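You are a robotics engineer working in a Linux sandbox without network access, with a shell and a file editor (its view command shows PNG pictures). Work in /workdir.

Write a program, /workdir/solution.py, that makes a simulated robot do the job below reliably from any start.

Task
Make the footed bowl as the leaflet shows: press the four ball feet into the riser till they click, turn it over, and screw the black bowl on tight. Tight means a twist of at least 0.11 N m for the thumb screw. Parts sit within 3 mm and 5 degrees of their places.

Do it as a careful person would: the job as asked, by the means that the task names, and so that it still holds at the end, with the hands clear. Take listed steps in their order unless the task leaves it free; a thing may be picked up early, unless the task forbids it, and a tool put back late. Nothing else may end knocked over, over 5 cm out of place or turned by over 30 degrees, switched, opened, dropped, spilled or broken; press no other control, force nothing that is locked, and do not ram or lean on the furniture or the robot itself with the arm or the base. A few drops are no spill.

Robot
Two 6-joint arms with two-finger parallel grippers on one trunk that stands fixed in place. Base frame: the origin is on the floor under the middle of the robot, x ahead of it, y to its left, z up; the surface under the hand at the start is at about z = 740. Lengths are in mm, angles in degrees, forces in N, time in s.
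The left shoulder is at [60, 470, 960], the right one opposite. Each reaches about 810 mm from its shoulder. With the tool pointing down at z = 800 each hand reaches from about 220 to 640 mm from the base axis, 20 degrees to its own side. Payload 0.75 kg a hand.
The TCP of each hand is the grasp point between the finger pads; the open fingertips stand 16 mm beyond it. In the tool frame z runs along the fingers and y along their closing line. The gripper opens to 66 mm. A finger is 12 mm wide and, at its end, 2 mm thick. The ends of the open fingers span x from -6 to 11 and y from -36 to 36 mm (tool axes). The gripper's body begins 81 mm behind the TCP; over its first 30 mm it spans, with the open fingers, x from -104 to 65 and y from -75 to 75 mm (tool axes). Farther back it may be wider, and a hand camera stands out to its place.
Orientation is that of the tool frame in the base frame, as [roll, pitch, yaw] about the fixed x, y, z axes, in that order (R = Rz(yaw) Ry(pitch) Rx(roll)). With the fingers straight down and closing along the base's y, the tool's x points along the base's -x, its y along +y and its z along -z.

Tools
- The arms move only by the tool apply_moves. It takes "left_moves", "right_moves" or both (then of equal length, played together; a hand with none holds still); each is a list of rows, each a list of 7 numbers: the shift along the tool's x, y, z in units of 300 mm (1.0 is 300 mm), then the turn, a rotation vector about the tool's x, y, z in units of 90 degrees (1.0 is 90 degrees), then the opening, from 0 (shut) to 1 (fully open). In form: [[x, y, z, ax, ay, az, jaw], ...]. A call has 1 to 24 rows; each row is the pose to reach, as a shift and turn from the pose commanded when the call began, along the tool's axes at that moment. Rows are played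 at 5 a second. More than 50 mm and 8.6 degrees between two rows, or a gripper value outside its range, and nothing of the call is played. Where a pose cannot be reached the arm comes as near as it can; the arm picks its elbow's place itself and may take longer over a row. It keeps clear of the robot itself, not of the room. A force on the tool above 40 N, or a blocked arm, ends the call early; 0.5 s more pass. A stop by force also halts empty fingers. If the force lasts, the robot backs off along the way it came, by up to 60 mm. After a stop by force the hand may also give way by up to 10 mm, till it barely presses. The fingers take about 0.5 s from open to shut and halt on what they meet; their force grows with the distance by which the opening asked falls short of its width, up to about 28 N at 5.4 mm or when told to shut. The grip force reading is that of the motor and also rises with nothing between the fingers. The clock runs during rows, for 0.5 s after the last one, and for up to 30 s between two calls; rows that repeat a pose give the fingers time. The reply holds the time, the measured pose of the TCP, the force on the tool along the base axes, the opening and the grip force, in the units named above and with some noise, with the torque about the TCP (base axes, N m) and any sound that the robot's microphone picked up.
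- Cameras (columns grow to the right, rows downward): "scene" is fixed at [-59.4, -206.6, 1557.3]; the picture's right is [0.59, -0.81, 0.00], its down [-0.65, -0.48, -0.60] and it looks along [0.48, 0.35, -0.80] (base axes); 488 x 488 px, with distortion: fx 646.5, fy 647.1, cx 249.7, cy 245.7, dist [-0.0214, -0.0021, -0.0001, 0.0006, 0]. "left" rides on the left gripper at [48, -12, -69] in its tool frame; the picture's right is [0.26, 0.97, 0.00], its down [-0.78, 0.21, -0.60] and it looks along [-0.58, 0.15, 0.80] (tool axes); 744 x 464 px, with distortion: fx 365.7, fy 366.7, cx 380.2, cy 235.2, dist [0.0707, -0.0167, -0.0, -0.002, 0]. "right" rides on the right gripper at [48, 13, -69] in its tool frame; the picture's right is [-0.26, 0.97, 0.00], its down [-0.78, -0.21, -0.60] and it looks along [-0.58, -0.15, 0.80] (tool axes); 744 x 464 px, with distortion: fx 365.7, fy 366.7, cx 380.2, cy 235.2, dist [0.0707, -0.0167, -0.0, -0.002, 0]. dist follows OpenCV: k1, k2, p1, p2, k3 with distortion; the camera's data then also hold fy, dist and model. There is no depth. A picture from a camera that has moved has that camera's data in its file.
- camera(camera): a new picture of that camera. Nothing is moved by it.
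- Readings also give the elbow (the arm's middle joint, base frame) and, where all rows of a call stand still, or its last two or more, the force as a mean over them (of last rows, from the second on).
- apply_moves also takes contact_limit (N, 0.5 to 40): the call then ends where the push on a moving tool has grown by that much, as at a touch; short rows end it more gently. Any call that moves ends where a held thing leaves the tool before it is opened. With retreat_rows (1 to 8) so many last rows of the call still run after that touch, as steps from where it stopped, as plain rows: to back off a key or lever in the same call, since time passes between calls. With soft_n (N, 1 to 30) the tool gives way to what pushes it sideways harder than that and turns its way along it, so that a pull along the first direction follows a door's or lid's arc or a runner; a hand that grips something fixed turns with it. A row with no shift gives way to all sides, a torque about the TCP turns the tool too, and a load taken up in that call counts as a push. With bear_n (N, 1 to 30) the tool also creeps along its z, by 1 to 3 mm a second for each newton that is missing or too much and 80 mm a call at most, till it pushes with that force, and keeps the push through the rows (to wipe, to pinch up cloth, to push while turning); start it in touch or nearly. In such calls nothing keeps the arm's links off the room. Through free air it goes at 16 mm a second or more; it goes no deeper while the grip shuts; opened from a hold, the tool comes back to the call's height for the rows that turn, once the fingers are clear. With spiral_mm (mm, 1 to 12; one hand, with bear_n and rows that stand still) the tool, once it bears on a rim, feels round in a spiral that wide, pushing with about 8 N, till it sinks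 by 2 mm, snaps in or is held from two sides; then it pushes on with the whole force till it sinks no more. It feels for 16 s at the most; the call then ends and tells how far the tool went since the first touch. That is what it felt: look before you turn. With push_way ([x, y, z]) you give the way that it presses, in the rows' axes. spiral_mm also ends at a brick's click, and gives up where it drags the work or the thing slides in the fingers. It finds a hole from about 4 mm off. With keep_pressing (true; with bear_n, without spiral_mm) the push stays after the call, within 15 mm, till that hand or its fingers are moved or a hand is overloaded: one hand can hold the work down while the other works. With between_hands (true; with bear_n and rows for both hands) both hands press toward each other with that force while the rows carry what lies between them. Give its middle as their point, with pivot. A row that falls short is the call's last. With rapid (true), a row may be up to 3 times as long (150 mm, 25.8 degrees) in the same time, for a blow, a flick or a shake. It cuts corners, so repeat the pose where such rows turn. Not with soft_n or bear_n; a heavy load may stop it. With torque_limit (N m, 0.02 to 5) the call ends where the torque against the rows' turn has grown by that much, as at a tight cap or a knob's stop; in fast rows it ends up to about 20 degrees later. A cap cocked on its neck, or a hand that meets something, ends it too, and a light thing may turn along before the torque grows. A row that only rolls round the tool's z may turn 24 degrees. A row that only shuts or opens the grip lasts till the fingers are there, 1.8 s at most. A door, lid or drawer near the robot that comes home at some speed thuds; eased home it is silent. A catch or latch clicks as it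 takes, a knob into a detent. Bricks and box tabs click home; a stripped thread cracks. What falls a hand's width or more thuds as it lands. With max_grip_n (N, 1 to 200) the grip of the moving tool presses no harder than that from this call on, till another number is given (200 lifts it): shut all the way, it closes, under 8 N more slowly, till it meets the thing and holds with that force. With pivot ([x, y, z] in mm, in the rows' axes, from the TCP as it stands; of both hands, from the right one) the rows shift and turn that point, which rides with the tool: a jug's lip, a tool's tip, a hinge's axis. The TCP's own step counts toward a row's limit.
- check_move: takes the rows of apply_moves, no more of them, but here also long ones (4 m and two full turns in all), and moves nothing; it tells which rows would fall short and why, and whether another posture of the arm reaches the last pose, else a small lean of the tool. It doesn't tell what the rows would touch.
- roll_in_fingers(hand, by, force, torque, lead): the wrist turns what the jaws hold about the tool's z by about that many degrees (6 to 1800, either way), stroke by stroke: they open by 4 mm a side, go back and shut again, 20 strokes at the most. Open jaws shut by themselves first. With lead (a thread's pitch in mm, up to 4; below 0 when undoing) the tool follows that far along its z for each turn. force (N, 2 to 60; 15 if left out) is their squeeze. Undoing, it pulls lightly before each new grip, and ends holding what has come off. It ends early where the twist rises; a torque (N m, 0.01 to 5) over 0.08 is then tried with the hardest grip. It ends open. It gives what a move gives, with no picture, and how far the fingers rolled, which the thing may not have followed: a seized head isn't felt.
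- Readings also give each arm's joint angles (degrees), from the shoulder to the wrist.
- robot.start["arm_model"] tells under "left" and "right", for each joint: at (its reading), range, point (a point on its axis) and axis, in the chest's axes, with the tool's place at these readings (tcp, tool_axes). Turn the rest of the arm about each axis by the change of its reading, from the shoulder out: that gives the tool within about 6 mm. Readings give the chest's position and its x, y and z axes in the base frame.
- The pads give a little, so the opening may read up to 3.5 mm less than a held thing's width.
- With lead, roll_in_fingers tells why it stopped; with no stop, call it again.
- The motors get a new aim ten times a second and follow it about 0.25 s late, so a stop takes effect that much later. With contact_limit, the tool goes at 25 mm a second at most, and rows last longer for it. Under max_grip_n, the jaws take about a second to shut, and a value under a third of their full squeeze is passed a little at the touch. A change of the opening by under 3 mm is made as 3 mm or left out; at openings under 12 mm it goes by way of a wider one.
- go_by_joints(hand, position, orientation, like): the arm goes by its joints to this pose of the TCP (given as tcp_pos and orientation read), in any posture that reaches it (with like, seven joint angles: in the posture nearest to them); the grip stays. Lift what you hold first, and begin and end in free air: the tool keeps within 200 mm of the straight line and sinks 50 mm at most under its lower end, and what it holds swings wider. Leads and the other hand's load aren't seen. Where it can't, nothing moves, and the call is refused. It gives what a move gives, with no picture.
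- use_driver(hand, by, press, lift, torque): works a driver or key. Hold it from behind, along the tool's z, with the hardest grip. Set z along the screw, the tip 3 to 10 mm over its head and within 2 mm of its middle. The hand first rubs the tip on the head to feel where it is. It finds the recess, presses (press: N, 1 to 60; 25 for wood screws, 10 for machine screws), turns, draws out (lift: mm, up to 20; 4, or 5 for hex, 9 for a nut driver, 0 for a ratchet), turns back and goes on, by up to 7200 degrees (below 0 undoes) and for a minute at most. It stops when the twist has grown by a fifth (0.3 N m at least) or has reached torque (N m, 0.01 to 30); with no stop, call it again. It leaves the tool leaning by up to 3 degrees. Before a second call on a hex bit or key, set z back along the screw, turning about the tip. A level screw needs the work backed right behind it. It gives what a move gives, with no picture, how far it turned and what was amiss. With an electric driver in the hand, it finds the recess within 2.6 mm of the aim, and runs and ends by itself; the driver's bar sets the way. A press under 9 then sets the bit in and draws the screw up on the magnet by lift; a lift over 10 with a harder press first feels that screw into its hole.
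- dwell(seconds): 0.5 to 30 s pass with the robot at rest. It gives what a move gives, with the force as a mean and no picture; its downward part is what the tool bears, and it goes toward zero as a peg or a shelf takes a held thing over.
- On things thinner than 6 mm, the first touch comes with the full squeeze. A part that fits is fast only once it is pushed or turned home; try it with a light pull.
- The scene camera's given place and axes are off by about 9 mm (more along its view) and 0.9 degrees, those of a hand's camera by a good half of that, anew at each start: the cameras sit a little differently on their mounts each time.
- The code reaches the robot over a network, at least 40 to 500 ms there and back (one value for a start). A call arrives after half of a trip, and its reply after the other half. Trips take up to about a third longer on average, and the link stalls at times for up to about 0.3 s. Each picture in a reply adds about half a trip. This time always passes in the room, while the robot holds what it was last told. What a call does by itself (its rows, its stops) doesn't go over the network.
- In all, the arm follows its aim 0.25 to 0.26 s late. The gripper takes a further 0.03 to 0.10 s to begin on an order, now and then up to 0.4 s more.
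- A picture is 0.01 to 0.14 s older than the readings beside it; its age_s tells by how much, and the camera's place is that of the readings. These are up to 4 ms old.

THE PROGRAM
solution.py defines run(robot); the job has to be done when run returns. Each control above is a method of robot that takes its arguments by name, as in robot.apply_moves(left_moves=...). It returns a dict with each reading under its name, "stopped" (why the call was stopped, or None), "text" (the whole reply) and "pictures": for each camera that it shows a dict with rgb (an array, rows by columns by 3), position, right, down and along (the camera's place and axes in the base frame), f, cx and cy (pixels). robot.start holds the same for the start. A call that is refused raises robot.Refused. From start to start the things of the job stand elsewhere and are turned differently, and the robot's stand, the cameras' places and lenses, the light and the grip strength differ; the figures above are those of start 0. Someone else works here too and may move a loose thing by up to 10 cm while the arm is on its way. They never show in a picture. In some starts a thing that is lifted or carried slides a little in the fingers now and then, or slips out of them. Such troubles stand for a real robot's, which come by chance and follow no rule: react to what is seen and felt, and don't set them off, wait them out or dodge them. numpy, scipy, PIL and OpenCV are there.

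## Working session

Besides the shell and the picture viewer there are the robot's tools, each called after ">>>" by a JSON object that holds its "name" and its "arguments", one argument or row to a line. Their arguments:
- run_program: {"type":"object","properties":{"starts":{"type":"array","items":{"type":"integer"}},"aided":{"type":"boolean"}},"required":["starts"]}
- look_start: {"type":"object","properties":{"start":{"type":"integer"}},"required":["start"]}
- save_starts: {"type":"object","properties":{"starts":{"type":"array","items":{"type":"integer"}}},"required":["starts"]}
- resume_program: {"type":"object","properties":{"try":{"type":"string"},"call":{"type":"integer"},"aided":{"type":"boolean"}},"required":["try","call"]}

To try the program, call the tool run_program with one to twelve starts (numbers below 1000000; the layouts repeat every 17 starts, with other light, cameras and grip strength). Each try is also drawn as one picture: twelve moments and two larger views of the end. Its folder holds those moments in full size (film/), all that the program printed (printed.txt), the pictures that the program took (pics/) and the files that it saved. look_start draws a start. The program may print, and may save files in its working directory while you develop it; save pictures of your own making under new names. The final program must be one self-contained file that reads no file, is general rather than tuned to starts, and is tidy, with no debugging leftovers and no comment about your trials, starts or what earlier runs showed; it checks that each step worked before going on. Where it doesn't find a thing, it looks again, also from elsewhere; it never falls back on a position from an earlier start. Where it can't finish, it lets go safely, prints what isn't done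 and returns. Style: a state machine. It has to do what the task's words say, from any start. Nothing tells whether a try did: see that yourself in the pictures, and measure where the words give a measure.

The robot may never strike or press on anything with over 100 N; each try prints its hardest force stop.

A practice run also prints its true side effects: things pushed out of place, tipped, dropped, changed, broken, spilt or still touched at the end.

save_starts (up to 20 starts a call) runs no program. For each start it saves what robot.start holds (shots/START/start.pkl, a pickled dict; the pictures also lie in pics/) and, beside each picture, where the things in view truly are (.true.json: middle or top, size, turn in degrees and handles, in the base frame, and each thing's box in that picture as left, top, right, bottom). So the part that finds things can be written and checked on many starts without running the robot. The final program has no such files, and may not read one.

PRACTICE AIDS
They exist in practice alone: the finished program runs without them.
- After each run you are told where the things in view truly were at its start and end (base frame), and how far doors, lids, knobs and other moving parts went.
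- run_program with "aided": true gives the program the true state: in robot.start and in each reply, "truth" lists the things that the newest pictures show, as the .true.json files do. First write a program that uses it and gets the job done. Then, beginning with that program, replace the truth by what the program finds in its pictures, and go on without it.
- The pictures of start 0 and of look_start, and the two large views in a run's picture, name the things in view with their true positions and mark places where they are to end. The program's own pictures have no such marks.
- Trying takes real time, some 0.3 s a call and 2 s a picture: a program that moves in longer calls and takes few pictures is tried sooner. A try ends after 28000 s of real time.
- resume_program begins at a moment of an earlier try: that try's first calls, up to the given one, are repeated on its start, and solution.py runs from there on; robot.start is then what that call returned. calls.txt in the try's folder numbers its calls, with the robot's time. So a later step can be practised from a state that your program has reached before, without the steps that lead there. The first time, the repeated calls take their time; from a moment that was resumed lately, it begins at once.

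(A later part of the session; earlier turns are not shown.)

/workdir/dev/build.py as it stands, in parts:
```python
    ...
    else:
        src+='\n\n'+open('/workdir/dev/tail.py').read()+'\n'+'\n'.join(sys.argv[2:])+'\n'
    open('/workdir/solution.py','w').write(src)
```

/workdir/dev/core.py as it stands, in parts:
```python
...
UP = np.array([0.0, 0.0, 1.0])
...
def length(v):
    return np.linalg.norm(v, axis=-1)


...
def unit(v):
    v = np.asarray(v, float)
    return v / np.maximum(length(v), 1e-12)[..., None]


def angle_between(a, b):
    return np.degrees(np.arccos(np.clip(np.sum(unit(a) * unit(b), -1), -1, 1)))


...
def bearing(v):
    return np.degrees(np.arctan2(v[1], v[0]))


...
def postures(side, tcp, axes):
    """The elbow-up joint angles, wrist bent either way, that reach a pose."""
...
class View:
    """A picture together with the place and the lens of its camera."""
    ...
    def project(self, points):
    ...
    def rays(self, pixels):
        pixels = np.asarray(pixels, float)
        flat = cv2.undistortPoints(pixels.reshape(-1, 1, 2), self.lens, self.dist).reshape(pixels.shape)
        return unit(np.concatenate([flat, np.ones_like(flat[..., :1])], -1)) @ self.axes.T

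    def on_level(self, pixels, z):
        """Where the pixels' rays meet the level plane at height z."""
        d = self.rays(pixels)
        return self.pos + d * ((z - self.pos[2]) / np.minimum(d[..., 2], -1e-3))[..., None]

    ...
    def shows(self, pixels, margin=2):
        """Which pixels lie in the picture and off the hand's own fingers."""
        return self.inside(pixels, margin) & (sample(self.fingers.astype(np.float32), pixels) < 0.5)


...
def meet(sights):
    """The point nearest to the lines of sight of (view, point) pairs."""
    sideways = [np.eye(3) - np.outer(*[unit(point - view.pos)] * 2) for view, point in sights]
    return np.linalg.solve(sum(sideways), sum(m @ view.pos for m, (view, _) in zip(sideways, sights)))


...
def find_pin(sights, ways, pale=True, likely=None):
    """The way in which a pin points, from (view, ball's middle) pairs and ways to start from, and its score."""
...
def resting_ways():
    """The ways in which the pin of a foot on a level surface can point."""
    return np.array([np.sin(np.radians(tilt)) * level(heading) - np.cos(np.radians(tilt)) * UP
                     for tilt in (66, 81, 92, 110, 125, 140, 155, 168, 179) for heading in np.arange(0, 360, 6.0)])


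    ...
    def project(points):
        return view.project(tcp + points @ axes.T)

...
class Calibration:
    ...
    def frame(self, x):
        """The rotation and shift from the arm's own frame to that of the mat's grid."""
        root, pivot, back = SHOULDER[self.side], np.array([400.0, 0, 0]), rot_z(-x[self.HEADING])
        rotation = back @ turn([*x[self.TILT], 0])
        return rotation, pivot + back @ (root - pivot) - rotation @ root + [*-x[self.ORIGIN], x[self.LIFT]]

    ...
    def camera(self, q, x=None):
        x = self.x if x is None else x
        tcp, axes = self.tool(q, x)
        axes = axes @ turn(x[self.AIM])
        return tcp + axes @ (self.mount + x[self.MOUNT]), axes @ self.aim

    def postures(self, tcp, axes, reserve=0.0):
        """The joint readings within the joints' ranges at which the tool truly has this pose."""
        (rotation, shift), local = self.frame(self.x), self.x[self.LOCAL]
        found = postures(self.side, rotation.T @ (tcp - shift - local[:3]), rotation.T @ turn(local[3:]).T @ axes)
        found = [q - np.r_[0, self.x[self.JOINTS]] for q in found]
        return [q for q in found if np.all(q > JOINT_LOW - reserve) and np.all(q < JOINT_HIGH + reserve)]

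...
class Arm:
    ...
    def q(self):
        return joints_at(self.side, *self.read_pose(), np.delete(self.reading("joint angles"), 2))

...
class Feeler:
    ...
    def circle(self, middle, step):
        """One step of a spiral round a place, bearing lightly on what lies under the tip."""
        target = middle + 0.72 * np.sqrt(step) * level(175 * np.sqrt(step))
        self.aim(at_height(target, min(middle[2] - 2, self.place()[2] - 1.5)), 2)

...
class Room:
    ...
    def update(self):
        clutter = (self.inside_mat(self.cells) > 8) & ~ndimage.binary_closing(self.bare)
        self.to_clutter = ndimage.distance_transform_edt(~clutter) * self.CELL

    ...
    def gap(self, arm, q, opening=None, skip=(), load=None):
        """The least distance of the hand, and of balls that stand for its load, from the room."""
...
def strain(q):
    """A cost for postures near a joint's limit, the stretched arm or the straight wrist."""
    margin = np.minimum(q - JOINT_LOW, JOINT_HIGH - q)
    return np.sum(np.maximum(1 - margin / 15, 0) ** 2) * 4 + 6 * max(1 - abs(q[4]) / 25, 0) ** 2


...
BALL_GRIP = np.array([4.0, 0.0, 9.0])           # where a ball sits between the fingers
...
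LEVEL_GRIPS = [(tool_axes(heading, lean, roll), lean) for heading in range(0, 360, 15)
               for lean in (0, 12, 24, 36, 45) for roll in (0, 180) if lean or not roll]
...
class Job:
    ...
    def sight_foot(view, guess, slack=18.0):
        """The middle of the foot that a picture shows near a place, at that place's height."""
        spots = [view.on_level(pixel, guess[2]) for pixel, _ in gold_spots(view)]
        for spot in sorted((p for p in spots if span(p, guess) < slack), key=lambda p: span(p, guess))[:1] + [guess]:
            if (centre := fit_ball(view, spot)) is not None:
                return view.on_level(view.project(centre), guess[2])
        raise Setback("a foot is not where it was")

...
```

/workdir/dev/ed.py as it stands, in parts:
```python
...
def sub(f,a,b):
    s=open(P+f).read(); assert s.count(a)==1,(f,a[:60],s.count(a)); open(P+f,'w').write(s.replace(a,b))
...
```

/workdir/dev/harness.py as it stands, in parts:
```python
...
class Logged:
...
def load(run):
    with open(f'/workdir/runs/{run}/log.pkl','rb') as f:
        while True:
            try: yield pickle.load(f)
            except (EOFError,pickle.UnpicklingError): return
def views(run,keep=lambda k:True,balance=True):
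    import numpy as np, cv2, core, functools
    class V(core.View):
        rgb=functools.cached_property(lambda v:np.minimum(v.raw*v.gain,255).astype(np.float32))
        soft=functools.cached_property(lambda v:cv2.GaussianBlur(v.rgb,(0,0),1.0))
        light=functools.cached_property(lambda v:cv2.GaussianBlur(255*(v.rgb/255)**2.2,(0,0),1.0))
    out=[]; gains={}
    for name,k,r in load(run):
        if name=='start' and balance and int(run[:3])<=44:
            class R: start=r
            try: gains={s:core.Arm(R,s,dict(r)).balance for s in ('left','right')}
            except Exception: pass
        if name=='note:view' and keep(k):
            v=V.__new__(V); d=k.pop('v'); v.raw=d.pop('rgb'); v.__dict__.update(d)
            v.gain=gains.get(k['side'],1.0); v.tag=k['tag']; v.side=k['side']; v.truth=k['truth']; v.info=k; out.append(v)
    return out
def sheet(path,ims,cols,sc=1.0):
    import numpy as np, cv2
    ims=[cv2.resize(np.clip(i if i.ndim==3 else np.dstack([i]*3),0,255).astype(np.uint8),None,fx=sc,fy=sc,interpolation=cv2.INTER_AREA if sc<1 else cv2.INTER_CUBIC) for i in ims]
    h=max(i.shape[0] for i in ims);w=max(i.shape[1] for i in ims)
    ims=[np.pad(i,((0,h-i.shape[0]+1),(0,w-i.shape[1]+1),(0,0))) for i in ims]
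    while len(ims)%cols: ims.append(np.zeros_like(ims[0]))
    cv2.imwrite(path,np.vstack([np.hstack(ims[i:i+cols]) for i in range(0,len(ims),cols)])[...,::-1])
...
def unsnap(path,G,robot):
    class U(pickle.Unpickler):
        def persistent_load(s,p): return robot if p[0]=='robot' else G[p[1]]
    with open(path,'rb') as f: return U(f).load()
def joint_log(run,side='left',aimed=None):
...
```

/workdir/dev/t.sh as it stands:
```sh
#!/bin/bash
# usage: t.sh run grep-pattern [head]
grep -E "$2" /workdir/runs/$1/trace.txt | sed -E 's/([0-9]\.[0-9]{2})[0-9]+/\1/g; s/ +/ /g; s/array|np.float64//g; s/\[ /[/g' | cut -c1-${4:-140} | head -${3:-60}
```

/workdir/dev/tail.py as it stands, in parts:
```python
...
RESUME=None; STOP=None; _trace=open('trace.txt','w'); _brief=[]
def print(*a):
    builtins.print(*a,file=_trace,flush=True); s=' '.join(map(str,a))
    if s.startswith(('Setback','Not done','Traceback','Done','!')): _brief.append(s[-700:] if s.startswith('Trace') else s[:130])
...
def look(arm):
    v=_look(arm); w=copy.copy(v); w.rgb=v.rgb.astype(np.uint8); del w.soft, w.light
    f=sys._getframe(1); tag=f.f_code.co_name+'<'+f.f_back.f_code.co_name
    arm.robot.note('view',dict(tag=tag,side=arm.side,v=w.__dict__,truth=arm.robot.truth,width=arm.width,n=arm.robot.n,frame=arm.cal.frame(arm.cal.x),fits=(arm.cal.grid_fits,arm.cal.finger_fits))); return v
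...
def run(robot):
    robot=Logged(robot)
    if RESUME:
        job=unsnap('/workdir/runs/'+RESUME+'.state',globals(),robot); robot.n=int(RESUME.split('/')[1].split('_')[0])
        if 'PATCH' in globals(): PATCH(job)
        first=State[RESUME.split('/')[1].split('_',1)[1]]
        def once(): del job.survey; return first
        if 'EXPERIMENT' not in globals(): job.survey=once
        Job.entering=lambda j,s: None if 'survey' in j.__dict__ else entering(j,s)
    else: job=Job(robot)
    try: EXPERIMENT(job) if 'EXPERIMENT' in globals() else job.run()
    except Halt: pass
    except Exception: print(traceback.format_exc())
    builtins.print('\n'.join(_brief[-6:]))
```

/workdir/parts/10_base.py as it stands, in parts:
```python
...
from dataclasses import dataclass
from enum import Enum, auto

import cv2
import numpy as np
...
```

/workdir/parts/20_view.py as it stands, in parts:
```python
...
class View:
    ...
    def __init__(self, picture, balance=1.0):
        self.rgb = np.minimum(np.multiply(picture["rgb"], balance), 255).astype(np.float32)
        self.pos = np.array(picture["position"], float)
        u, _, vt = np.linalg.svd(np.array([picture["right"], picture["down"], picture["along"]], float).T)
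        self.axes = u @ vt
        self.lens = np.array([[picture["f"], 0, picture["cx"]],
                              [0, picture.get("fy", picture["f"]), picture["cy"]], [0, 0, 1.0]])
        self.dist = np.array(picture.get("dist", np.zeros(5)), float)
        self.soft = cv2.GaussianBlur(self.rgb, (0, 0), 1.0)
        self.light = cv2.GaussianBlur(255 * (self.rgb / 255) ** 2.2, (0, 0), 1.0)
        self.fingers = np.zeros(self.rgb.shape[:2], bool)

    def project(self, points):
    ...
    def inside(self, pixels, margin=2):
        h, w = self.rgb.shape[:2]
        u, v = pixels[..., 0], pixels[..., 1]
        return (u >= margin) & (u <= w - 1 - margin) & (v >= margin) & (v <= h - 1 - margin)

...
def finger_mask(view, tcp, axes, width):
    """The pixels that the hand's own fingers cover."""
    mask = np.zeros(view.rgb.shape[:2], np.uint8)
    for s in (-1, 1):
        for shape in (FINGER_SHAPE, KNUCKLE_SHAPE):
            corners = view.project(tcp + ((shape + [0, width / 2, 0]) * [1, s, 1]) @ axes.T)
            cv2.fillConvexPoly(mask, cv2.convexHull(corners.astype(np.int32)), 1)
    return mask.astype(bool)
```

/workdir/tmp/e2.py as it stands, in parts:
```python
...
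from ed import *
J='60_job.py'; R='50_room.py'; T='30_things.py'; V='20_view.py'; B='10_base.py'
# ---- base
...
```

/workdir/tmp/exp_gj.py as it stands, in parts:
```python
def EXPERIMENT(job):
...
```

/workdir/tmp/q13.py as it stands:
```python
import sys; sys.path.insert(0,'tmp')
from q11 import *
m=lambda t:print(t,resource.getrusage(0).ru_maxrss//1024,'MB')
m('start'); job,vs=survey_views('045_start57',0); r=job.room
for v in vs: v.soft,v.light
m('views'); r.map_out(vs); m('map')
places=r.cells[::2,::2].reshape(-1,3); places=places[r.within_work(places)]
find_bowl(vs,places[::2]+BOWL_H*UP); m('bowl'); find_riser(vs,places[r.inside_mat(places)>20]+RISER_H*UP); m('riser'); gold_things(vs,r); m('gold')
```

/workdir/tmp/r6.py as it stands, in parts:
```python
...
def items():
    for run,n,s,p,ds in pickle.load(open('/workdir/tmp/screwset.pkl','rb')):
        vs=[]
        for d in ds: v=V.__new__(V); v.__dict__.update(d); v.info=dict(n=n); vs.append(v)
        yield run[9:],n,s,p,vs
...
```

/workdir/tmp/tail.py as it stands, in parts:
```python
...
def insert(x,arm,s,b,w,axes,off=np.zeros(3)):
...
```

```bash
cd /workdir; cat parts/30_things.py
```

```text
# ---------------------------------------------------------------------- feet

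def goldness(rgb):
    """About 0.5 on a ball, 0.15 or less on the mat and on wood."""
    green, blue = rgb[..., 1], rgb[..., 2]
    return (green - blue) / (green + blue + 12)


def tint(rgb):
    """How far a colour is from the pale one of a pin: near 0 on it, 0.4 on the mat or a ball."""
    red, green = rgb[..., 0], rgb[..., 1]
    return np.abs(goldness(rgb)) + 2 * np.maximum(green - red, 0) / (green + red + 12) + 0.4 * np.exp(-red / 45)


def gold_spots(view):
    """The middle pixels and radii of the round golden patches in a picture; a glint or a pin may notch them."""
    gold = ((goldness(view.soft) > 0.3) & (view.soft[..., 1] > 30) & ~view.fingers).astype(np.uint8)
    for outline in cv2.findContours(gold, cv2.RETR_EXTERNAL, cv2.CHAIN_APPROX_SIMPLE)[0]:
        hull = cv2.convexHull(outline)
        roundish = cv2.contourArea(hull) > 1.9 * cv2.minEnclosingCircle(hull)[1] ** 2
        cv2.fillPoly(gold, [hull if roundish else outline], 1)
    depth = cv2.distanceTransform(gold, cv2.DIST_L2, 5)
    spots = []
    while depth.max() > 5 and len(spots) < 30:
        row, col = np.unravel_index(depth.argmax(), depth.shape)
        spots.append((np.array([col, row], float), float(depth[row, col])))
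        cv2.circle(depth, (int(col), int(row)), int(1.7 * spots[-1][1]), 0, -1)
    return spots


def ball_outline(view, centre):
    ray, sine = unit(centre - view.pos), BALL_R / length(centre - view.pos)
    spokes = unit(np.cross(ray, ring(view.axes[:, 2], 48)))
    return view.project(centre + BALL_R * (np.sqrt(1 - sine ** 2) * spokes - sine * ray))


def fit_ball(view, guess):
    """A ball's middle from its outline, within about 5 mm of a guess, or None."""
    gold = goldness(view.soft)
    outline, scale = ball_outline(view, guess), view.pixels_per_mm(guess)
    normals = unit(outline - outline.mean(0))
    steps = np.arange(-5 * scale, 5 * scale + 1, max(scale / 2, 1))
    shifts = np.stack(np.meshgrid(steps, steps), -1).reshape(-1, 1, 2)
    rim = max(1.5 * scale, 2) * normals
    drop = np.clip(sample(gold, outline + shifts - rim) - sample(gold, outline + shifts + rim), -0.2, 0.25)
    pixel = view.project(guess) + shifts[drop.mean(1).argmax(), 0]
    centre, best = view.pos + view.rays(pixel) * length(guess - view.pos), None
    stages = (-gold, 2.5 * scale + 2, 0.015), (-gold, scale + 2, 0.015), (view.light[..., 2], 2.5, 0.7)
    for image, reach, least in stages:
        edges, size = seek_edges(image, ball_outline(view, centre), normals, reach)
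        usable = view.shows(edges + 2 * normals) & (size > least)
        usable &= sample(gold, edges - rim) > sample(gold, edges + rim) + 0.08
        if usable.sum() < 16:
            break
        fit = least_squares(lambda s: np.sum((ball_outline(view, centre + s) - edges) * normals, 1)[usable],
                            np.zeros(3), loss="cauchy", f_scale=0.5)
        centre = centre + fit.x
        agree = normals[usable][np.abs(fit.fun) < max(0.3 * scale, 1.0)]
        if len(agree) >= 16 and length(agree.mean(0)) < 0.65:
            best = centre
    return best


def has_ball(view, centre):
    return bool(np.median(goldness(sample(view.soft, view.project(centre + 8 * ring(centre - view.pos, 16))))) > 0.3)


def pin_scores(view, centre, ways, edge, pale):
    """How well the picture shows a pin, pale or in shade, along each way, judged `edge` pixels off its outline."""
    ray = unit(centre + 17 * ways - view.pos)
    side = unit(np.cross(ways, ray))
    tilt = np.cross(side, ways)
    tilt *= -np.sign(np.sum(ways * ray, 1) * np.sum(tilt * ray, 1))[:, None]
    points, normals = [], []
    for s in (-1, 1):
        for reach in (13.5, 15.5, 17.5, 19.5):
            points.append(reach * ways + s * PIN_R * side)
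            normals.append(s * side)
    for a in np.radians([45, 75, 105, 135]):
        points.append((PIN_END - 0.3) * ways + (PIN_R - 0.4) * (np.cos(a) * side + np.sin(a) * tilt))
        normal = unit(np.cross(np.cos(a) * tilt - np.sin(a) * side, ray))
        normals.append(normal * np.sign(np.sum(normal * ways, 1))[:, None])
    points, normals = centre + np.stack(points, 1), np.stack(normals, 1)
    step = normals * edge / view.pixels_per_mm(centre)
    inner, outer = view.project(points - step), view.project(points + step)
    pin, around = sample(view.soft, inner), sample(view.soft, outer)
    if pale:
        contrast = np.log1p(np.maximum(tint(around) - tint(pin), 0) / 0.02) * np.clip((0.3 - tint(pin)) / 0.15, 0, 1)
    else:
        contrast = np.log1p(length(np.log((around + 10) / (pin + 10))) / 0.1) * (pin[..., 0] > 0.9 * pin[..., 1])
    sight = unit(points - view.pos)
    hidden = ((length(np.cross(sight, centre - view.pos)) < BALL_R + 0.3) & (np.sum((points - centre) * sight, -1) > 0)
              | ~view.shows(inner))
    parts = np.where(hidden, 0.15, contrast).reshape(len(ways), 3, 4).mean(2)
    return np.sqrt(parts).mean(1) ** 2


def find_pin(sights, ways, pale=True, likely=None):
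    """The way in which a pin points, from (view, ball's middle) pairs and ways to start from, and its score."""
    for edge, spread in ((None, 7.0), (1.8, 2.5), (1.3, 0.8), (1.3, 0.0)):
        scores = np.mean([np.sqrt(pin_scores(view, centre, ways, edge or max(view.pixels_per_mm(centre), 2), pale))
                          for view, centre in sights], 0) ** 2
        if likely is not None:
            scores /= 1 + (angle_between(ways, likely) / 12) ** 2
        best = ways[scores.argmax()]
        steps = np.radians(spread) * np.linspace(-1.5, 1.5, 11)[:, None]
        u, v = across(best)
        ways = unit(best + (steps * u)[:, None] + steps * v).reshape(-1, 3)
    return best, scores.max()


def resting_ways():
    """The ways in which the pin of a foot on a level surface can point."""
    return np.array([np.sin(np.radians(tilt)) * level(heading) - np.cos(np.radians(tilt)) * UP
                     for tilt in (66, 81, 92, 110, 125, 140, 155, 168, 179) for heading in np.arange(0, 360, 6.0)])


def gold_things(views, room, known=()):
    """The middles of the golden things besides the known ones; their heights tell feet from the screw."""
    golds = [goldness(view.soft) for view in views]

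    def votes(point):
        cast = []
        for view, gold in zip(views, golds):
            spokes = ring(point - view.pos, 12)
            inner, outer = view.project(point + 8 * spokes), view.project(point + 19 * spokes)
            if view.shows(inner).all() and length(point - view.pos) < 480 and not room.hides(view.pos, point):
                cast.append((view.pos, np.clip(sample(gold, inner) - sample(gold, outer), -0.1, 0.25).mean() - 0.1))
        return cast

    def support(guess):
        point, cast = guess
        return sum(vote for eye, vote in cast
                   if all(length(np.cross(unit(point - eye), other - eye)) > 18 for other in found))

    found, guesses = list(known), []
    for view in views:
        for pixel, radius in gold_spots(view):
            for z in (room.floor(view.on_level(pixel, MAT_Z + BALL_R)) + BALL_R, SCREW_TOP - HEAD_H / 2):
                point = view.on_level(pixel, z)
                if 6 < radius / view.pixels_per_mm(point) < 19 and room.within_work(point):
                    guesses.append((point, votes(point)))
    while guesses and support(best := max(guesses, key=support)) > 0.06:
        found.append(best[0])
    return found[len(known):]
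```

```bash
cd /workdir; cat > tmp/e1.py <<'EOF'
import sys; sys.path.insert(0,'dev')
from ed import *
sub('20_view.py','''        self.rgb = np.minimum(np.multiply(picture["rgb"], balance), 255).astype(np.float32)
''','''        self.raw, self.gain = np.asarray(picture["rgb"], np.uint8), np.float32(balance)
''')
sub('20_view.py','''        self.soft = cv2.GaussianBlur(self.rgb, (0, 0), 1.0)
        self.light = cv2.GaussianBlur(255 * (self.rgb / 255) ** 2.2, (0, 0), 1.0)
        self.fingers = np.zeros(self.rgb.shape[:2], bool)
''','''        self.fingers = np.zeros(self.raw.shape[:2], bool)

    @property
    def rgb(self):
        return np.minimum(self.raw.astype(np.float32) * self.gain, 255)

    @cached_property
    def soft(self):
        return cv2.GaussianBlur(self.rgb, (0, 0), 1.0)

    @cached_property
    def light(self):
        """The softened picture in proportion to the light that fell on the camera."""
        return cv2.GaussianBlur(255 * (self.rgb / 255) ** 2.2, (0, 0), 1.0)
''')
sub('20_view.py','h, w = self.rgb.shape[:2]','h, w = self.raw.shape[:2]')
sub('20_view.py','mask = np.zeros(view.rgb.shape[:2], np.uint8)','mask = np.zeros(view.raw.shape[:2], np.uint8)')
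sub('10_base.py','from enum import Enum, auto\n','from enum import Enum, auto\nfrom functools import cached_property\n')
s=open('dev/tail.py').read()
s=s.replace("w=copy.copy(v); w.rgb=v.rgb.astype(np.uint8); del w.soft, w.light","w=copy.copy(v); w.__dict__.pop('soft',None); w.__dict__.pop('light',None)")
s=s.replace("    try: EXPERIMENT(job)","    if RESUME:\n        for a in (job.left,job.right): a.blank.__dict__.setdefault('raw',np.zeros((464,744,3),np.uint8))\n    try: EXPERIMENT(job)")
s=s.replace("    builtins.print('\\n'.join(_brief[-6:]))","    import resource; print('peak',resource.getrusage(0).ru_maxrss//1024,'MB')\n    builtins.print('\\n'.join(_brief[-6:]))")
open('dev/tail.py','w').write(s)
s=open('dev/harness.py').read()
a=s.index("    class V(core.View):"); b=s.index("    out=[]; gains={}")
s=s[:a]+"    V=core.View\n"+s[b:]
s=s.replace("d=k.pop('v'); v.raw=d.pop('rgb'); v.__dict__.update(d)\n            v.gain=gains.get(k['side'],1.0);","d=k.pop('v')\n            if 'rgb' in d: v.raw=d.pop('rgb'); v.gain=np.float32(gains.get(k['side'],1.0))\n            v.__dict__.update(d);")
s=s.replace("    with open(path,'rb') as f: return U(f).load()","""    with open(path,'rb') as f: job=U(f).load()
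    for a in (job.left,job.right):
        d=a.blank.__dict__
        if 'rgb' in d: d['raw']=d.pop('rgb').astype('uint8'); d['gain']=1.0
    return job""")
open('dev/harness.py','w').write(s)
s=open('dev/tail.py').read()
s=s.replace("    if RESUME:\n        for a in (job.left,job.right): a.blank.__dict__.setdefault('raw',np.zeros((464,744,3),np.uint8))\n","")
open('dev/tail.py','w').write(s)
EOF
python3 tmp/e1.py; python3 dev/build.py; python3 tmp/q13.py; dev/t.sh 045_start67 '.' 200 150 | sed -n '1,400p' | grep -v "^   hole\|in hand\|not in" | head -120
```

```text
start 91 MB
views 297 MB
map 309 MB
bowl 376 MB
riser 376 MB
gold 376 MB
-- SURVEY #0 t0
left 9 views 9 on grid 4 unseen 0 14
right 9 views 9 on grid 4 unseen 0 3
match [(-6364, 0, 0), (-952, 0, -1), (-218, 0, -2)]
bowl [460. 270. 799.] 0.99
riser [410. 30. 767.] 0.93
gold [416.9 -128.5 761.1] [550.7 -37.8 761.1] [307.9 214.6 761.1] [457.6 -158.7 780. ] [263.3 -318.3 752.1]
 screw [460.2 -157.1 785.8] ((0.75), True)
-- CHECK_RISER #43 t162
riser [410.2 32.4 767. ] 45.0 [False False False False] True []
-- TAKE_FOOT #46 t174
 raised 0.7
foot [310.4 215.5 761.1] tilt 82 heading -39 left carry lean 0 gap 15.3 cost 0.2
 held at [5. 0.3 8.4] 22.6
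-- LAY_DOWN #58 t206
 lay at [310. 230. 761.1] cost 0.6 lean 8 tilt 74 heading 105
-- TAKE_FOOT #64 t224
 raised 0.2
foot [306.9 228. 761.1] tilt 84 heading 102 left fit lean 38 gap 6.8 cost 0.5
 held at [3.8 0.1 8.7] 22.9
-- FIT_FOOT #81 t265
 socket [437. 6.6 767. ] gap 33.1 cost 0.2
 hole [437. 5.6 767. ]
 in after 0 [1.3 -1.5 -9.3]
 pushed 51 False [8.7 -11.8 29.8] [435.1 10.7 776.6]
-- CHECK_RISER #113 t326
riser [409.6 36.4 767. ] 46.5 [False False False True] True []
-- PRESS_FEET #115 t331
 pushed 24 True [-1.3 0.8 20. ] [436.9 8.8 778.2]
-- CHECK_RISER #129 t358
riser [410. 36.1 767. ] 46.5 [False False False True] True []
-- TAKE_FOOT #131 t361
 raised -0.1
foot [416.5 -128.3 761.1] tilt 85 heading -14 right carry lean 0 gap 15.3 cost 0.0
 held at [4.7 0.2 10.3] 22.6
-- LAY_DOWN #147 t406
 lay at [310. 20. 761.1] cost 1.3 lean 11 tilt 74 heading -105
-- TAKE_FOOT #153 t423
 raised 0.7
foot [309. 19. 761.1] tilt 67 heading -104 left fit lean 28 gap 8.6 cost -0.4
 crossed [56.1 31.5 94.9 -93.5 18. -68.7] [56.1 31.5 94.9 -93.5 -18. -68.7] [56.1 31.8 94.9 -93.1 -17.5 -68.5]
 held at [4.3 0.1 8.3] 22.6
-- FIT_FOOT #171 t470
 socket [384.1 9.4 767. ] gap 8.9 cost 0.4
 hole [384. 8.4 767. ]
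 hole [381.1 11.6 767. ]
 in after 1 [1.3 0.1 -6.5]
 pushed 33 True [4. -6.2 15.7] [377.9 16.8 777.9]
-- CHECK_RISER #220 t564
 crossed [48.2 37. 82.8 -96.4 -18. 47.9] [48.2 37. 82.8 -96.4 18. 47.9] [48.3 36.5 83.1 -97.2 17.9 49. ]
riser [406.1 42.4 767. ] 43.0 [False False True True] True []
-- TAKE_FOOT #224 t575
 raised 0.0
foot [551. -36.9 761.1] tilt 83 heading -94 right carry lean 36 gap 5.5 cost 2.0
 held at [3.9 0.2 9.8] 22.9
-- LAY_DOWN #240 t620
 lay at [280. -10. 761.1] cost 5.2 lean 12 tilt 110 heading -120
-- TAKE_FOOT #247 t649
 raised 1.0
Setback in take_foot: a foot lies where no hand can take it
-- RECOVER #253 t668
-- SURVEY #254 t673
left 6 views 6 on grid 4 unseen 0 28
right 5 views 5 on grid 4 unseen 0 4
bowl [465. 275. 799.] 1.0
riser [405. 40. 767.] 0.87
gold [459.6 -155.1 780. ] [257.1 -12.8 761.1] [269.8 -313.9 752.1]
-- CHECK_RISER #278 t734
riser [406.1 42.5 767. ] 43.0 [False False True True] True []
-- TAKE_FOOT #281 t748
 raised 0.6
Setback in take_foot: a foot lies where no hand can take it
-- RECOVER #286 t765
-- SURVEY #287 t769
left 7 views 7 on grid 4 unseen 0 12
right 4 views 4 on grid 4 unseen 0 22
bowl [465. 265. 799.] 1.0
riser [405. 40. 767.] 0.92
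gold [459.3 -155.1 780. ] [264.5 -318.7 752.1] [255.8 -12.2 761.1]
-- CHECK_RISER #311 t829
riser [406.2 42.5 767. ] 43.0 [False False True True] True []
-- TAKE_FOOT #314 t844
 raised 0.3
foot [263.9 -318.8 752.1] tilt 169 heading 147 right carry lean 36 gap 9.8 cost 2.7
 held at [5.4 0.4 9.9] 22.9
-- LAY_DOWN #331 t894
 lay at [310. 20. 761.1] cost 4.7 lean 40 tilt 96 heading -90
-- TAKE_FOOT #339 t917
Setback in take_foot: a foot is not where it was
-- RECOVER #345 t939
-- SURVEY #346 t943
left 6 views 6 on grid 4 unseen 0 24
right 4 views 4 on grid 4 unseen 0 18
bowl [460. 270. 799.] 1.0
riser [405. 40. 767.] 0.83
gold [255.3 -11.9 761.1] [460.5 -157.4 780. ] [288.6 65.7 761.1]
-- CHECK_RISER #368 t1000
riser [406.2 42.4 767. ] 43.0 [False False True True] True []
-- TAKE_FOOT #371 t1014
 raised 0.1
foot [286.6 57.5 761.1] tilt 180 heading 82 left carry lean 45 gap 10.0 cost 2.6
 crossed [51.4 20.2 108.1 -62.8 18. 86.4] [51.4 20.2 108.1 -62.8 -18. 86.4] [51.3 20. 108.3 -62.8 -17.7 86.3]
 held at [3.3 0.2 9.7] 22.9
-- LAY_DOWN #387 t1057
 lay at [310. 110. 761.1] cost 3.7 lean 39 tilt 96 heading 90
-- TAKE_FOOT #395 t1092
 crossed [49.6 12. 123. -61.4 -18. -125.7] [49.6 12. 123. -61.4 18. -125.7] [49.6 11.7 122.9 -61.2 17.4 -126.2]
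 raised 0.1
foot [318. 118.2 761.1] tilt 69 heading 101 left fit lean 30 gap 9.0 cost -0.6
 held at [3.6 0.2 9.3] 22.6
-- FIT_FOOT #411 t1131
 socket [433.6 69.3 767. ] gap 22.6 cost 0.2
 hole [433.9 68.4 767. ]
 in after 4 [-0.6 -1.5 -9.6]
 pushed 42 True [3.5 -5.6 22. ] [430.9 73. 778. ]
-- CHECK_RISER #447 t1198
riser [407.2 44.5 767. ] 44.5 [True False True True] True []
-- TAKE_FOOT #450 t1206
 raised 0.5
Setback in take_foot: a foot lies where no hand can take it
```

```bash
cd /workdir; ls runs/045_start67/*.state | tr '\n' ' ' | sed 's#runs/045_start67/##g'; cat > tmp/q14.py <<'EOF'
import sys; sys.path.insert(0,'tmp')
from q11 import *
run='045_start67'
job=unsnap('runs/'+run+'/253_RECOVER.state',vars(core),None)
vs=views(run,lambda q:247<q['n']<=253)
print([v.tag for v in vs], job.room.things)
g=np.array([257,-12,761.1]); sights=[]
for v in vs:
    g=job.sight_foot(v,g,35); sights.append((v,g))
c=meet(sights); c[2]=761.1
way,s=find_pin([(v,v.on_level(v.project(p),c[2])) for v,p in sights],resting_ways()); print(c,way,s,angle_between(way,-UP),bearing(way))
ims=[]
for v in vs:
    x,y=v.project(c).astype(int); ims.append(v.rgb)
sheet('tmp/a.png',ims,2,1.0)
print(job.room.mat_near, job.left.cal.frame(job.left.cal.x))
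pickle.dump((c,way),open('tmp/c67.pkl','wb'))
EOF
python3 tmp/q14.py
```

```text
000_SURVEY.state 043_CHECK_RISER.state 046_TAKE_FOOT.state 058_LAY_DOWN.state 064_TAKE_FOOT.state 081_FIT_FOOT.state 113_CHECK_RISER.state 115_PRESS_FEET.state 129_CHECK_RISER.state 131_TAKE_FOOT.state 147_LAY_DOWN.state 153_TAKE_FOOT.state 171_FIT_FOOT.state 220_CHECK_RISER.state 224_TAKE_FOOT.state 240_LAY_DOWN.state 247_TAKE_FOOT.state 253_RECOVER.state 254_SURVEY.state 278_CHECK_RISER.state 281_TAKE_FOOT.state 286_RECOVER.state 287_SURVEY.state 311_CHECK_RISER.state 314_TAKE_FOOT.state 331_LAY_DOWN.state 339_TAKE_FOOT.state 345_RECOVER.state 346_SURVEY.state 368_CHECK_RISER.state 371_TAKE_FOOT.state 387_LAY_DOWN.state 395_TAKE_FOOT.state 411_FIT_FOOT.state 447_CHECK_RISER.state 450_TAKE_FOOT.state 455_RECOVER.state 456_SURVEY.state 478_CHECK_RISER.state 481_TAKE_FOOT.state 485_RECOVER.state 486_SURVEY.state 508_CHECK_RISER.state 511_TAKE_FOOT.state 515_RECOVER.state 516_SURVEY.state 539_CHECK_RISER.state 542_TAKE_FOOT.state 547_RECOVER.state 548_SURVEY.state 570_CHECK_RISER.state 573_TAKE_FOOT.state 578_RECOVER.state 579_SURVEY.state 602_CHECK_RISER.state 605_TAKE_FOOT.state 610_RECOVER.state 611_SURVEY.state 632_CHECK_RISER.state 635_TAKE_FOOT.state 639_RECOVER.state 640_SURVEY.state 664_CHECK_RISER.state 667_TAKE_FOOT.state ['look_at<look_twice', 'look_at<look_twice'] {'bowl': (array([460., 270., 799.]), 73.0, np.float64(801.0)), 'riser': (array([406.14,  42.42, 767.  ]), 55.0, np.float64(767.0)), 'screw': (array([ 460.19, -157.15,  780.  ]), 15.0, np.float64(787.0)), ('fitted', 2): (array([378.35,  16.5 , 767.  ]), 12.1, np.float64(790.1)), ('fitted', 3): (array([432.05,  14.62, 767.  ]), 12.1, np.float64(790.1)), ('foot', 0): (array([ 263.35, -318.28,  752.1 ]), 13.1, np.float64(764.2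)), ('foot', 1): (array([255.76, -12.79, 761.1 ]), 13.1, np.float64(773.2))}
[255.77 -12.78 761.1 ] [-0.01 -0.99 -0.15] 2.129593 81.24077544803669 -90.75880098773426
220.0 (array([[ 1.  ,  0.02,  0.  ],
       [-0.02,  1.  ,  0.  ],
       [-0.  , -0.  ,  1.  ]]), array([20.37,  9.53,  0.57]))
```

View /workdir/tmp/a.png

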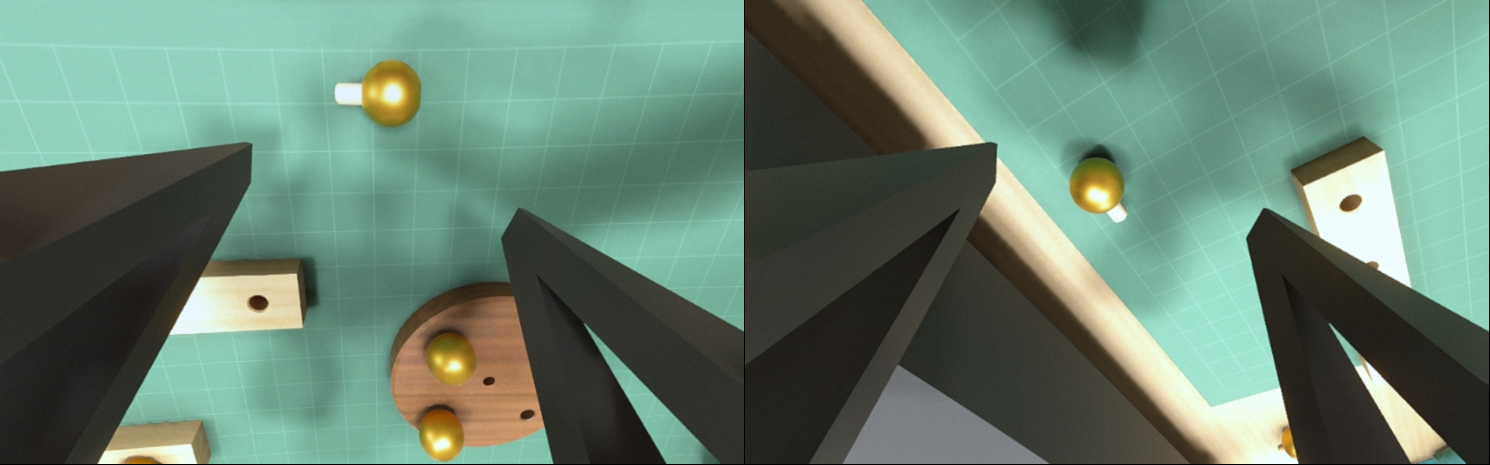

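```bash
cd /workdir; cat > tmp/q15.py <<'EOF'
import sys; sys.path.insert(0,'tmp')
from q11 import *
run='045_start67'
job=unsnap('runs/'+run+'/253_RECOVER.state',vars(core),None)
c,way=pickle.load(open('tmp/c67.pkl','rb')); room=job.room
for arm in (job.left,job.right):
    L=[]
    for axes,lean in LEVEL_GRIPS:
        for q in arm.cal.postures(c-axes@BALL_GRIP,axes):
            L.append((room.gap(arm,q,40,[('foot',1)]),abs(way@axes[:,1]),lean,bearing(axes[:,2]),strain(q),angle_between(way,axes[:,2])))
    L.sort(reverse=True)
    print(arm.side,len(L))
    for l in [l for l in L if l[1]<0.65][:8]: print('  ok  ',np.array(l))
    for l in [l for l in L if l[1]>=0.65][:8]: print('  side',np.array(l))
EOF
python3 tmp/q15.py; ls runs/045_start67/film | head -3; ls runs/045_start67
```

```text
left 282
  ok   [  -0.02    0.48   45.   -120.      0.     44.15]
  ok   [  -0.02    0.48   45.   -120.      0.     44.15]
  ok   [  -0.33    0.48   24.   -120.      0.     60.67]
  ok   [  -0.33    0.48   24.   -120.      0.     60.67]
  ok   [  -1.68    0.48   45.   -120.      0.     44.15]
  ok   [  -1.68    0.48   45.   -120.      0.     44.15]
  ok   [-1.9   0.01  0.   90.    1.62 81.24]
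  ok   [ -1.9    0.01   0.   -90.     0.    81.24]
  side [ 14.04   0.99  12.   180.     0.    81.28]
  side [  13.42    0.95   24.   -165.      0.08   75.62]
  side [  13.42    0.95   24.   -165.      0.     75.62]
  side [ 13.42   0.96  24.   165.     2.84  87.69]
  side [ 13.42   0.96  24.   165.     1.26  87.69]
  side [ 13.42   0.99  24.   180.     0.86  81.7 ]
  side [ 13.42   0.99  24.   180.     0.3   81.7 ]
  side [ 13.42   0.86  24.   150.     7.6   93.28]
right 314
  ok   [ -2.26   0.51  24.   120.     0.   101.91]
  ok   [ -2.26   0.51  24.   120.     0.   101.91]
  ok   [ -3.58   0.51  24.   120.     0.   101.91]
  ok   [ -3.58   0.51  24.   120.     0.   101.91]
  ok   [ -3.86   0.51  45.   120.     0.   119.53]
  ok   [ -3.86   0.51  45.   120.     0.   119.53]
  ok   [  -5.42    0.48   24.   -120.      2.32   60.67]
  ok   [ -5.57   0.51  36.   120.     0.   112.09]
  side [ 14.04   0.99  12.   180.     0.    81.28]
  side [ 13.47   0.86  36.   150.     0.    99.24]
  side [ 13.47   0.86  36.   150.     0.    99.24]
  side [ 13.47   0.96  36.   165.     0.    91.13]
  side [ 13.47   0.96  36.   165.     0.    91.13]
  side [ 13.42   0.99  24.   180.     0.64  81.7 ]
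  side [ 13.42   0.99  24.   180.     0.    81.7 ]
  side [ 13.42   0.96  24.   165.     0.07  87.69]
00_0s.png
01_35s.png
02_118s.png
000_SURVEY.state
043_CHECK_RISER.state
046_TAKE_FOOT.state
058_LAY_DOWN.state
064_TAKE_FOOT.state
081_FIT_FOOT.state
113_CHECK_RISER.state
115_PRESS_FEET.state
129_CHECK_RISER.state
131_TAKE_FOOT.state
147_LAY_DOWN.state
153_TAKE_FOOT.state
171_FIT_FOOT.state
220_CHECK_RISER.state
224_TAKE_FOOT.state
240_LAY_DOWN.state
247_TAKE_FOOT.state
253_RECOVER.state
254_SURVEY.state
278_CHECK_RISER.state
281_TAKE_FOOT.state
286_RECOVER.state
287_SURVEY.state
311_CHECK_RISER.state
314_TAKE_FOOT.state
331_LAY_DOWN.state
339_TAKE_FOOT.state
345_RECOVER.state
346_SURVEY.state
368_CHECK_RISER.state
371_TAKE_FOOT.state
387_LAY_DOWN.state
395_TAKE_FOOT.state
411_FIT_FOOT.state
447_CHECK_RISER.state
450_TAKE_FOOT.state
455_RECOVER.state
456_SURVEY.state
478_CHECK_RISER.state
481_TAKE_FOOT.state
485_RECOVER.state
486_SURVEY.state
508_CHECK_RISER.state
511_TAKE_FOOT.state
515_RECOVER.state
516_SURVEY.state
539_CHECK_RISER.state
542_TAKE_FOOT.state
547_RECOVER.state
548_SURVEY.state
570_CHECK_RISER.state
573_TAKE_FOOT.state
578_RECOVER.state
579_SURVEY.state
602_CHECK_RISER.state
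605_TAKE_FOOT.state
610_RECOVER.state
611_SURVEY.state
632_CHECK_RISER.state
635_TAKE_FOOT.state
639_RECOVER.state
640_SURVEY.state
664_CHECK_RISER.state
667_TAKE_FOOT.state
calls.txt
film
film.png
log.pkl
pics
printed.txt
solution.py
trace.txt
```

```bash
cd /workdir; ls runs/045_start67/film; ls shots | head -30 | tr '\n' ' '; python3 - <<'EOF'
import cv2,glob,numpy as np
a=cv2.imread(sorted(glob.glob('/workdir/runs/045_start67/film/*'))[0]); print(a.shape)
b=cv2.imread('/workdir/start0/pics/000_scene.png'); print(b.shape)
h=600
f=lambda i:cv2.resize(i,(int(i.shape[1]*h/i.shape[0]),h))
cv2.imwrite('/workdir/tmp/a.png',np.hstack([f(a),f(b)]))
EOF
```

```text
00_0s.png
01_35s.png
02_118s.png
03_197s.png
04_281s.png
05_440s.png
06_607s.png
07_939s.png
08_1101s.png
09_1289s.png
10_1596s.png
11_1842s.png
0 1 10 11 12 13 14 15 16 2 3 4 5 6 7 8 9 (400, 640, 3)
(488, 488, 3)
```

View /workdir/tmp/a.png

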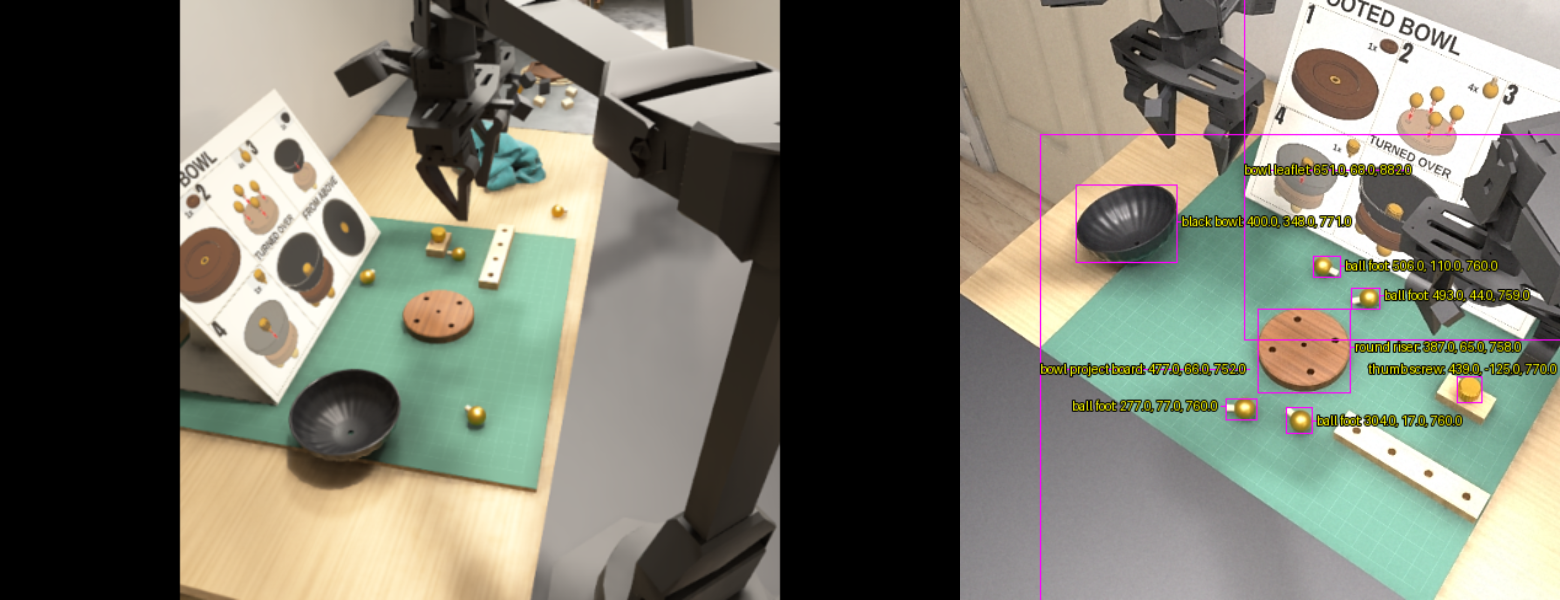

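```bash
cd /workdir; cat > tmp/q16.py <<'EOF'
import sys; sys.path.insert(0,'tmp')
from q11 import *
run='045_start67'
job=unsnap('runs/'+run+'/253_RECOVER.state',vars(core),None)
vs=views(run,lambda q:247<q['n']<=600)
P=np.array([150,0,780.]); sel=[]
for v in vs:
    if v.shows(v.project(P),40) and all(length(v.pos-w.pos)>40 for w in sel): sel.append(v)
print(len(sel)); sel=sel[:6]
ims=[]
for v in sel:
    im=(255*(v.rgb/255)**0.6).astype(np.uint8).copy(); rot,sh=v.info['frame']
    for z,col in ((740,(255,0,0)),(840,(0,0,255))):
        pts=np.array([[190,y,z] for y in range(-200,300,10)],float)@rot.T+sh
        for p in v.project(pts): cv2.circle(im,tuple(int(a) for a in p),2,col,-1)
    ims.append(im); print(v.pos,v.side)
sheet('tmp/a.png',ims,2,1.0)
pickle.dump([(v.pos,v.axes,v.lens,v.dist,v.info['frame']) for v in sel],open('tmp/sel.pkl','wb'))
EOF
python3 tmp/q16.py
```

```text
9
[286.54  10.32 918.43] left
[ 349.91  -44.33 1068.43] left
[370.81  44.11 909.72] left
[ 279.39  235.61 1062.89] left
[ 277.86  175.31 1039.52] left
[305.1  178.29 821.75] left
```

View /workdir/tmp/a.png

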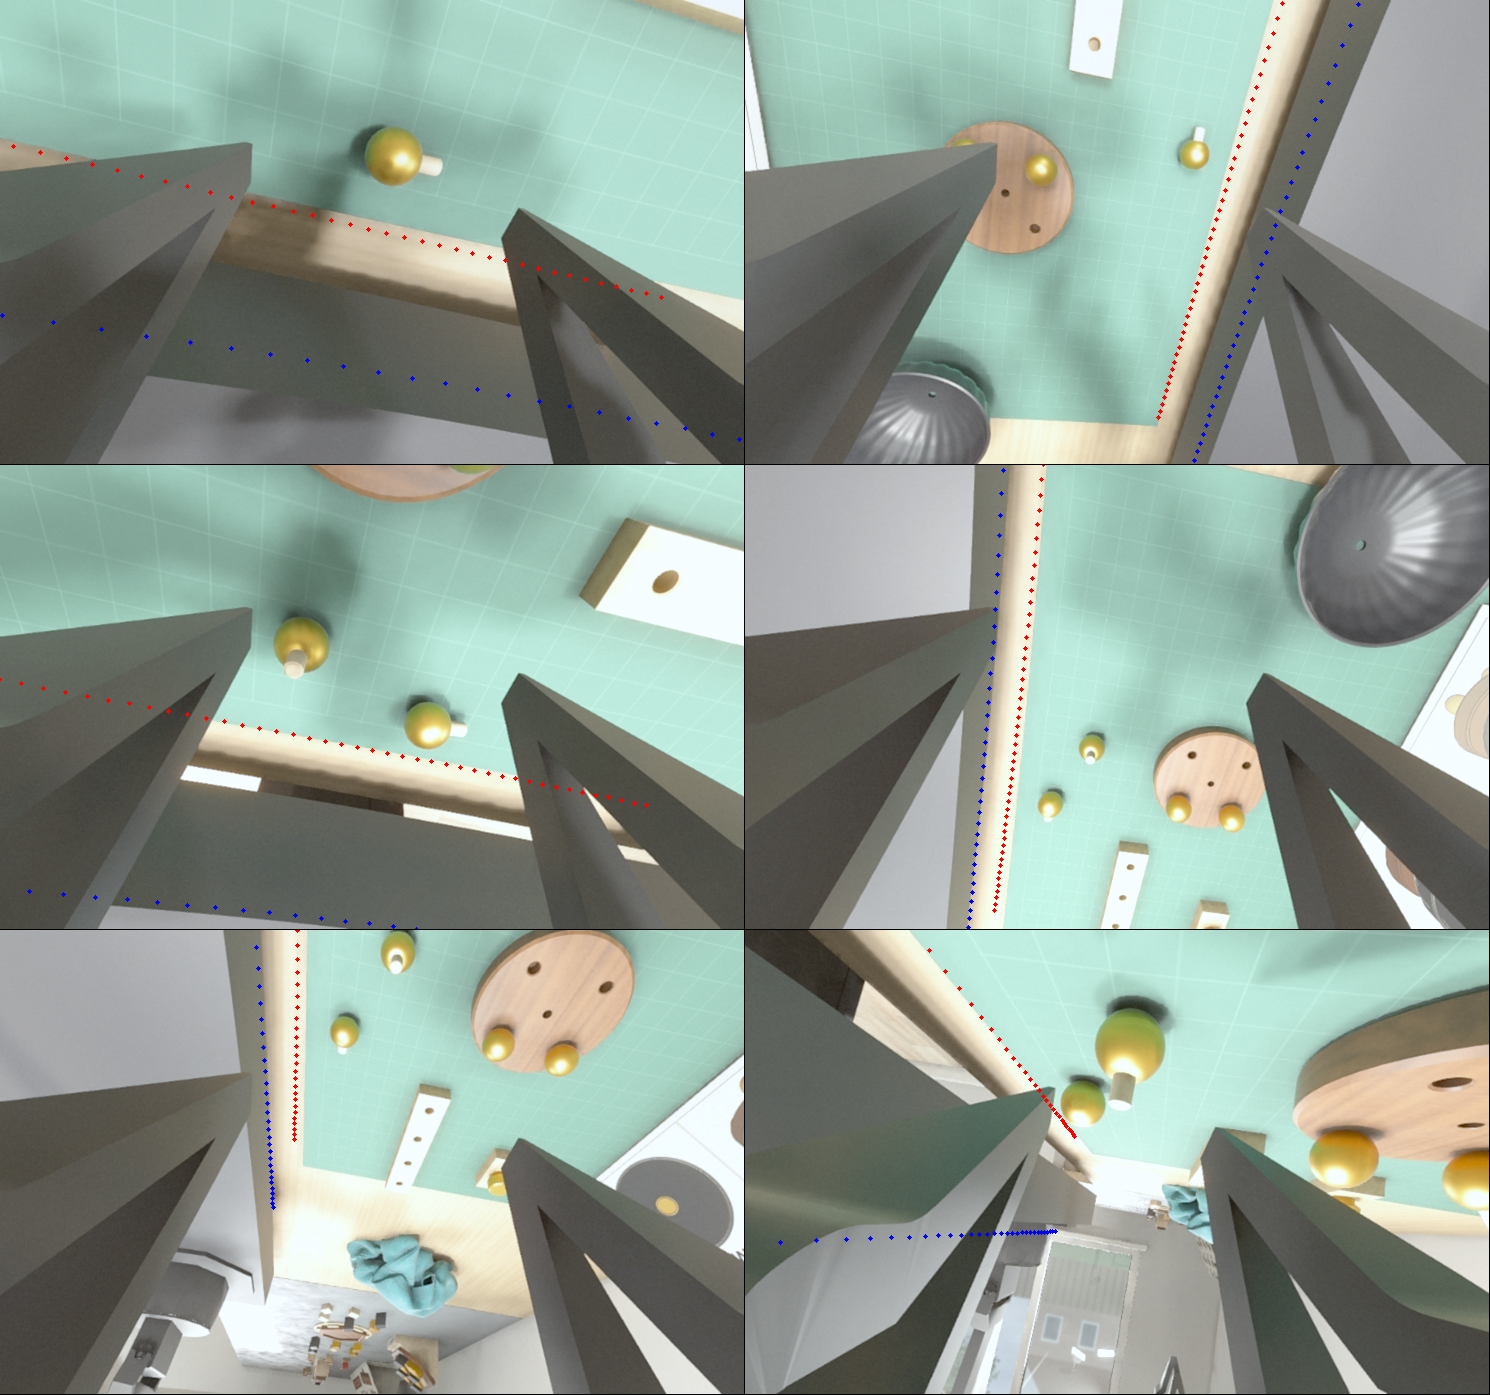

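```bash
cd /workdir; cat > tmp/q17.py <<'EOF'
import sys; sys.path.insert(0,'tmp')
from q11 import *
S=pickle.load(open('tmp/sel.pkl','rb'))
px={0:[(170,378),(540,437)],1:[(643,2),(545,232)],2:[(120,441),(380,461)],3:[(229,5),(227,135)],4:[(224,3),(243,140)]}
A=[];B=[]
for i,ps in px.items():
    v=View.__new__(View); v.pos,v.axes,v.lens,v.dist,(rot,sh)=S[i]
    for p in ps:
        d=v.rays(np.array(p,float))@rot; o=(v.pos-sh)@rot
        n=unit(np.array([d[2],-d[0]])); A.append(n); B.append(n@o[[0,2]])
x=np.linalg.lstsq(np.array(A),np.array(B),rcond=None)[0]; print(x,np.array(A)@x-B)
EOF
python3 tmp/q17.py
```

```text
[173.41 835.29] [-0.99 -1.86 -2.15  1.68  0.16  2.    0.84  1.7  -0.72 -0.35]
```

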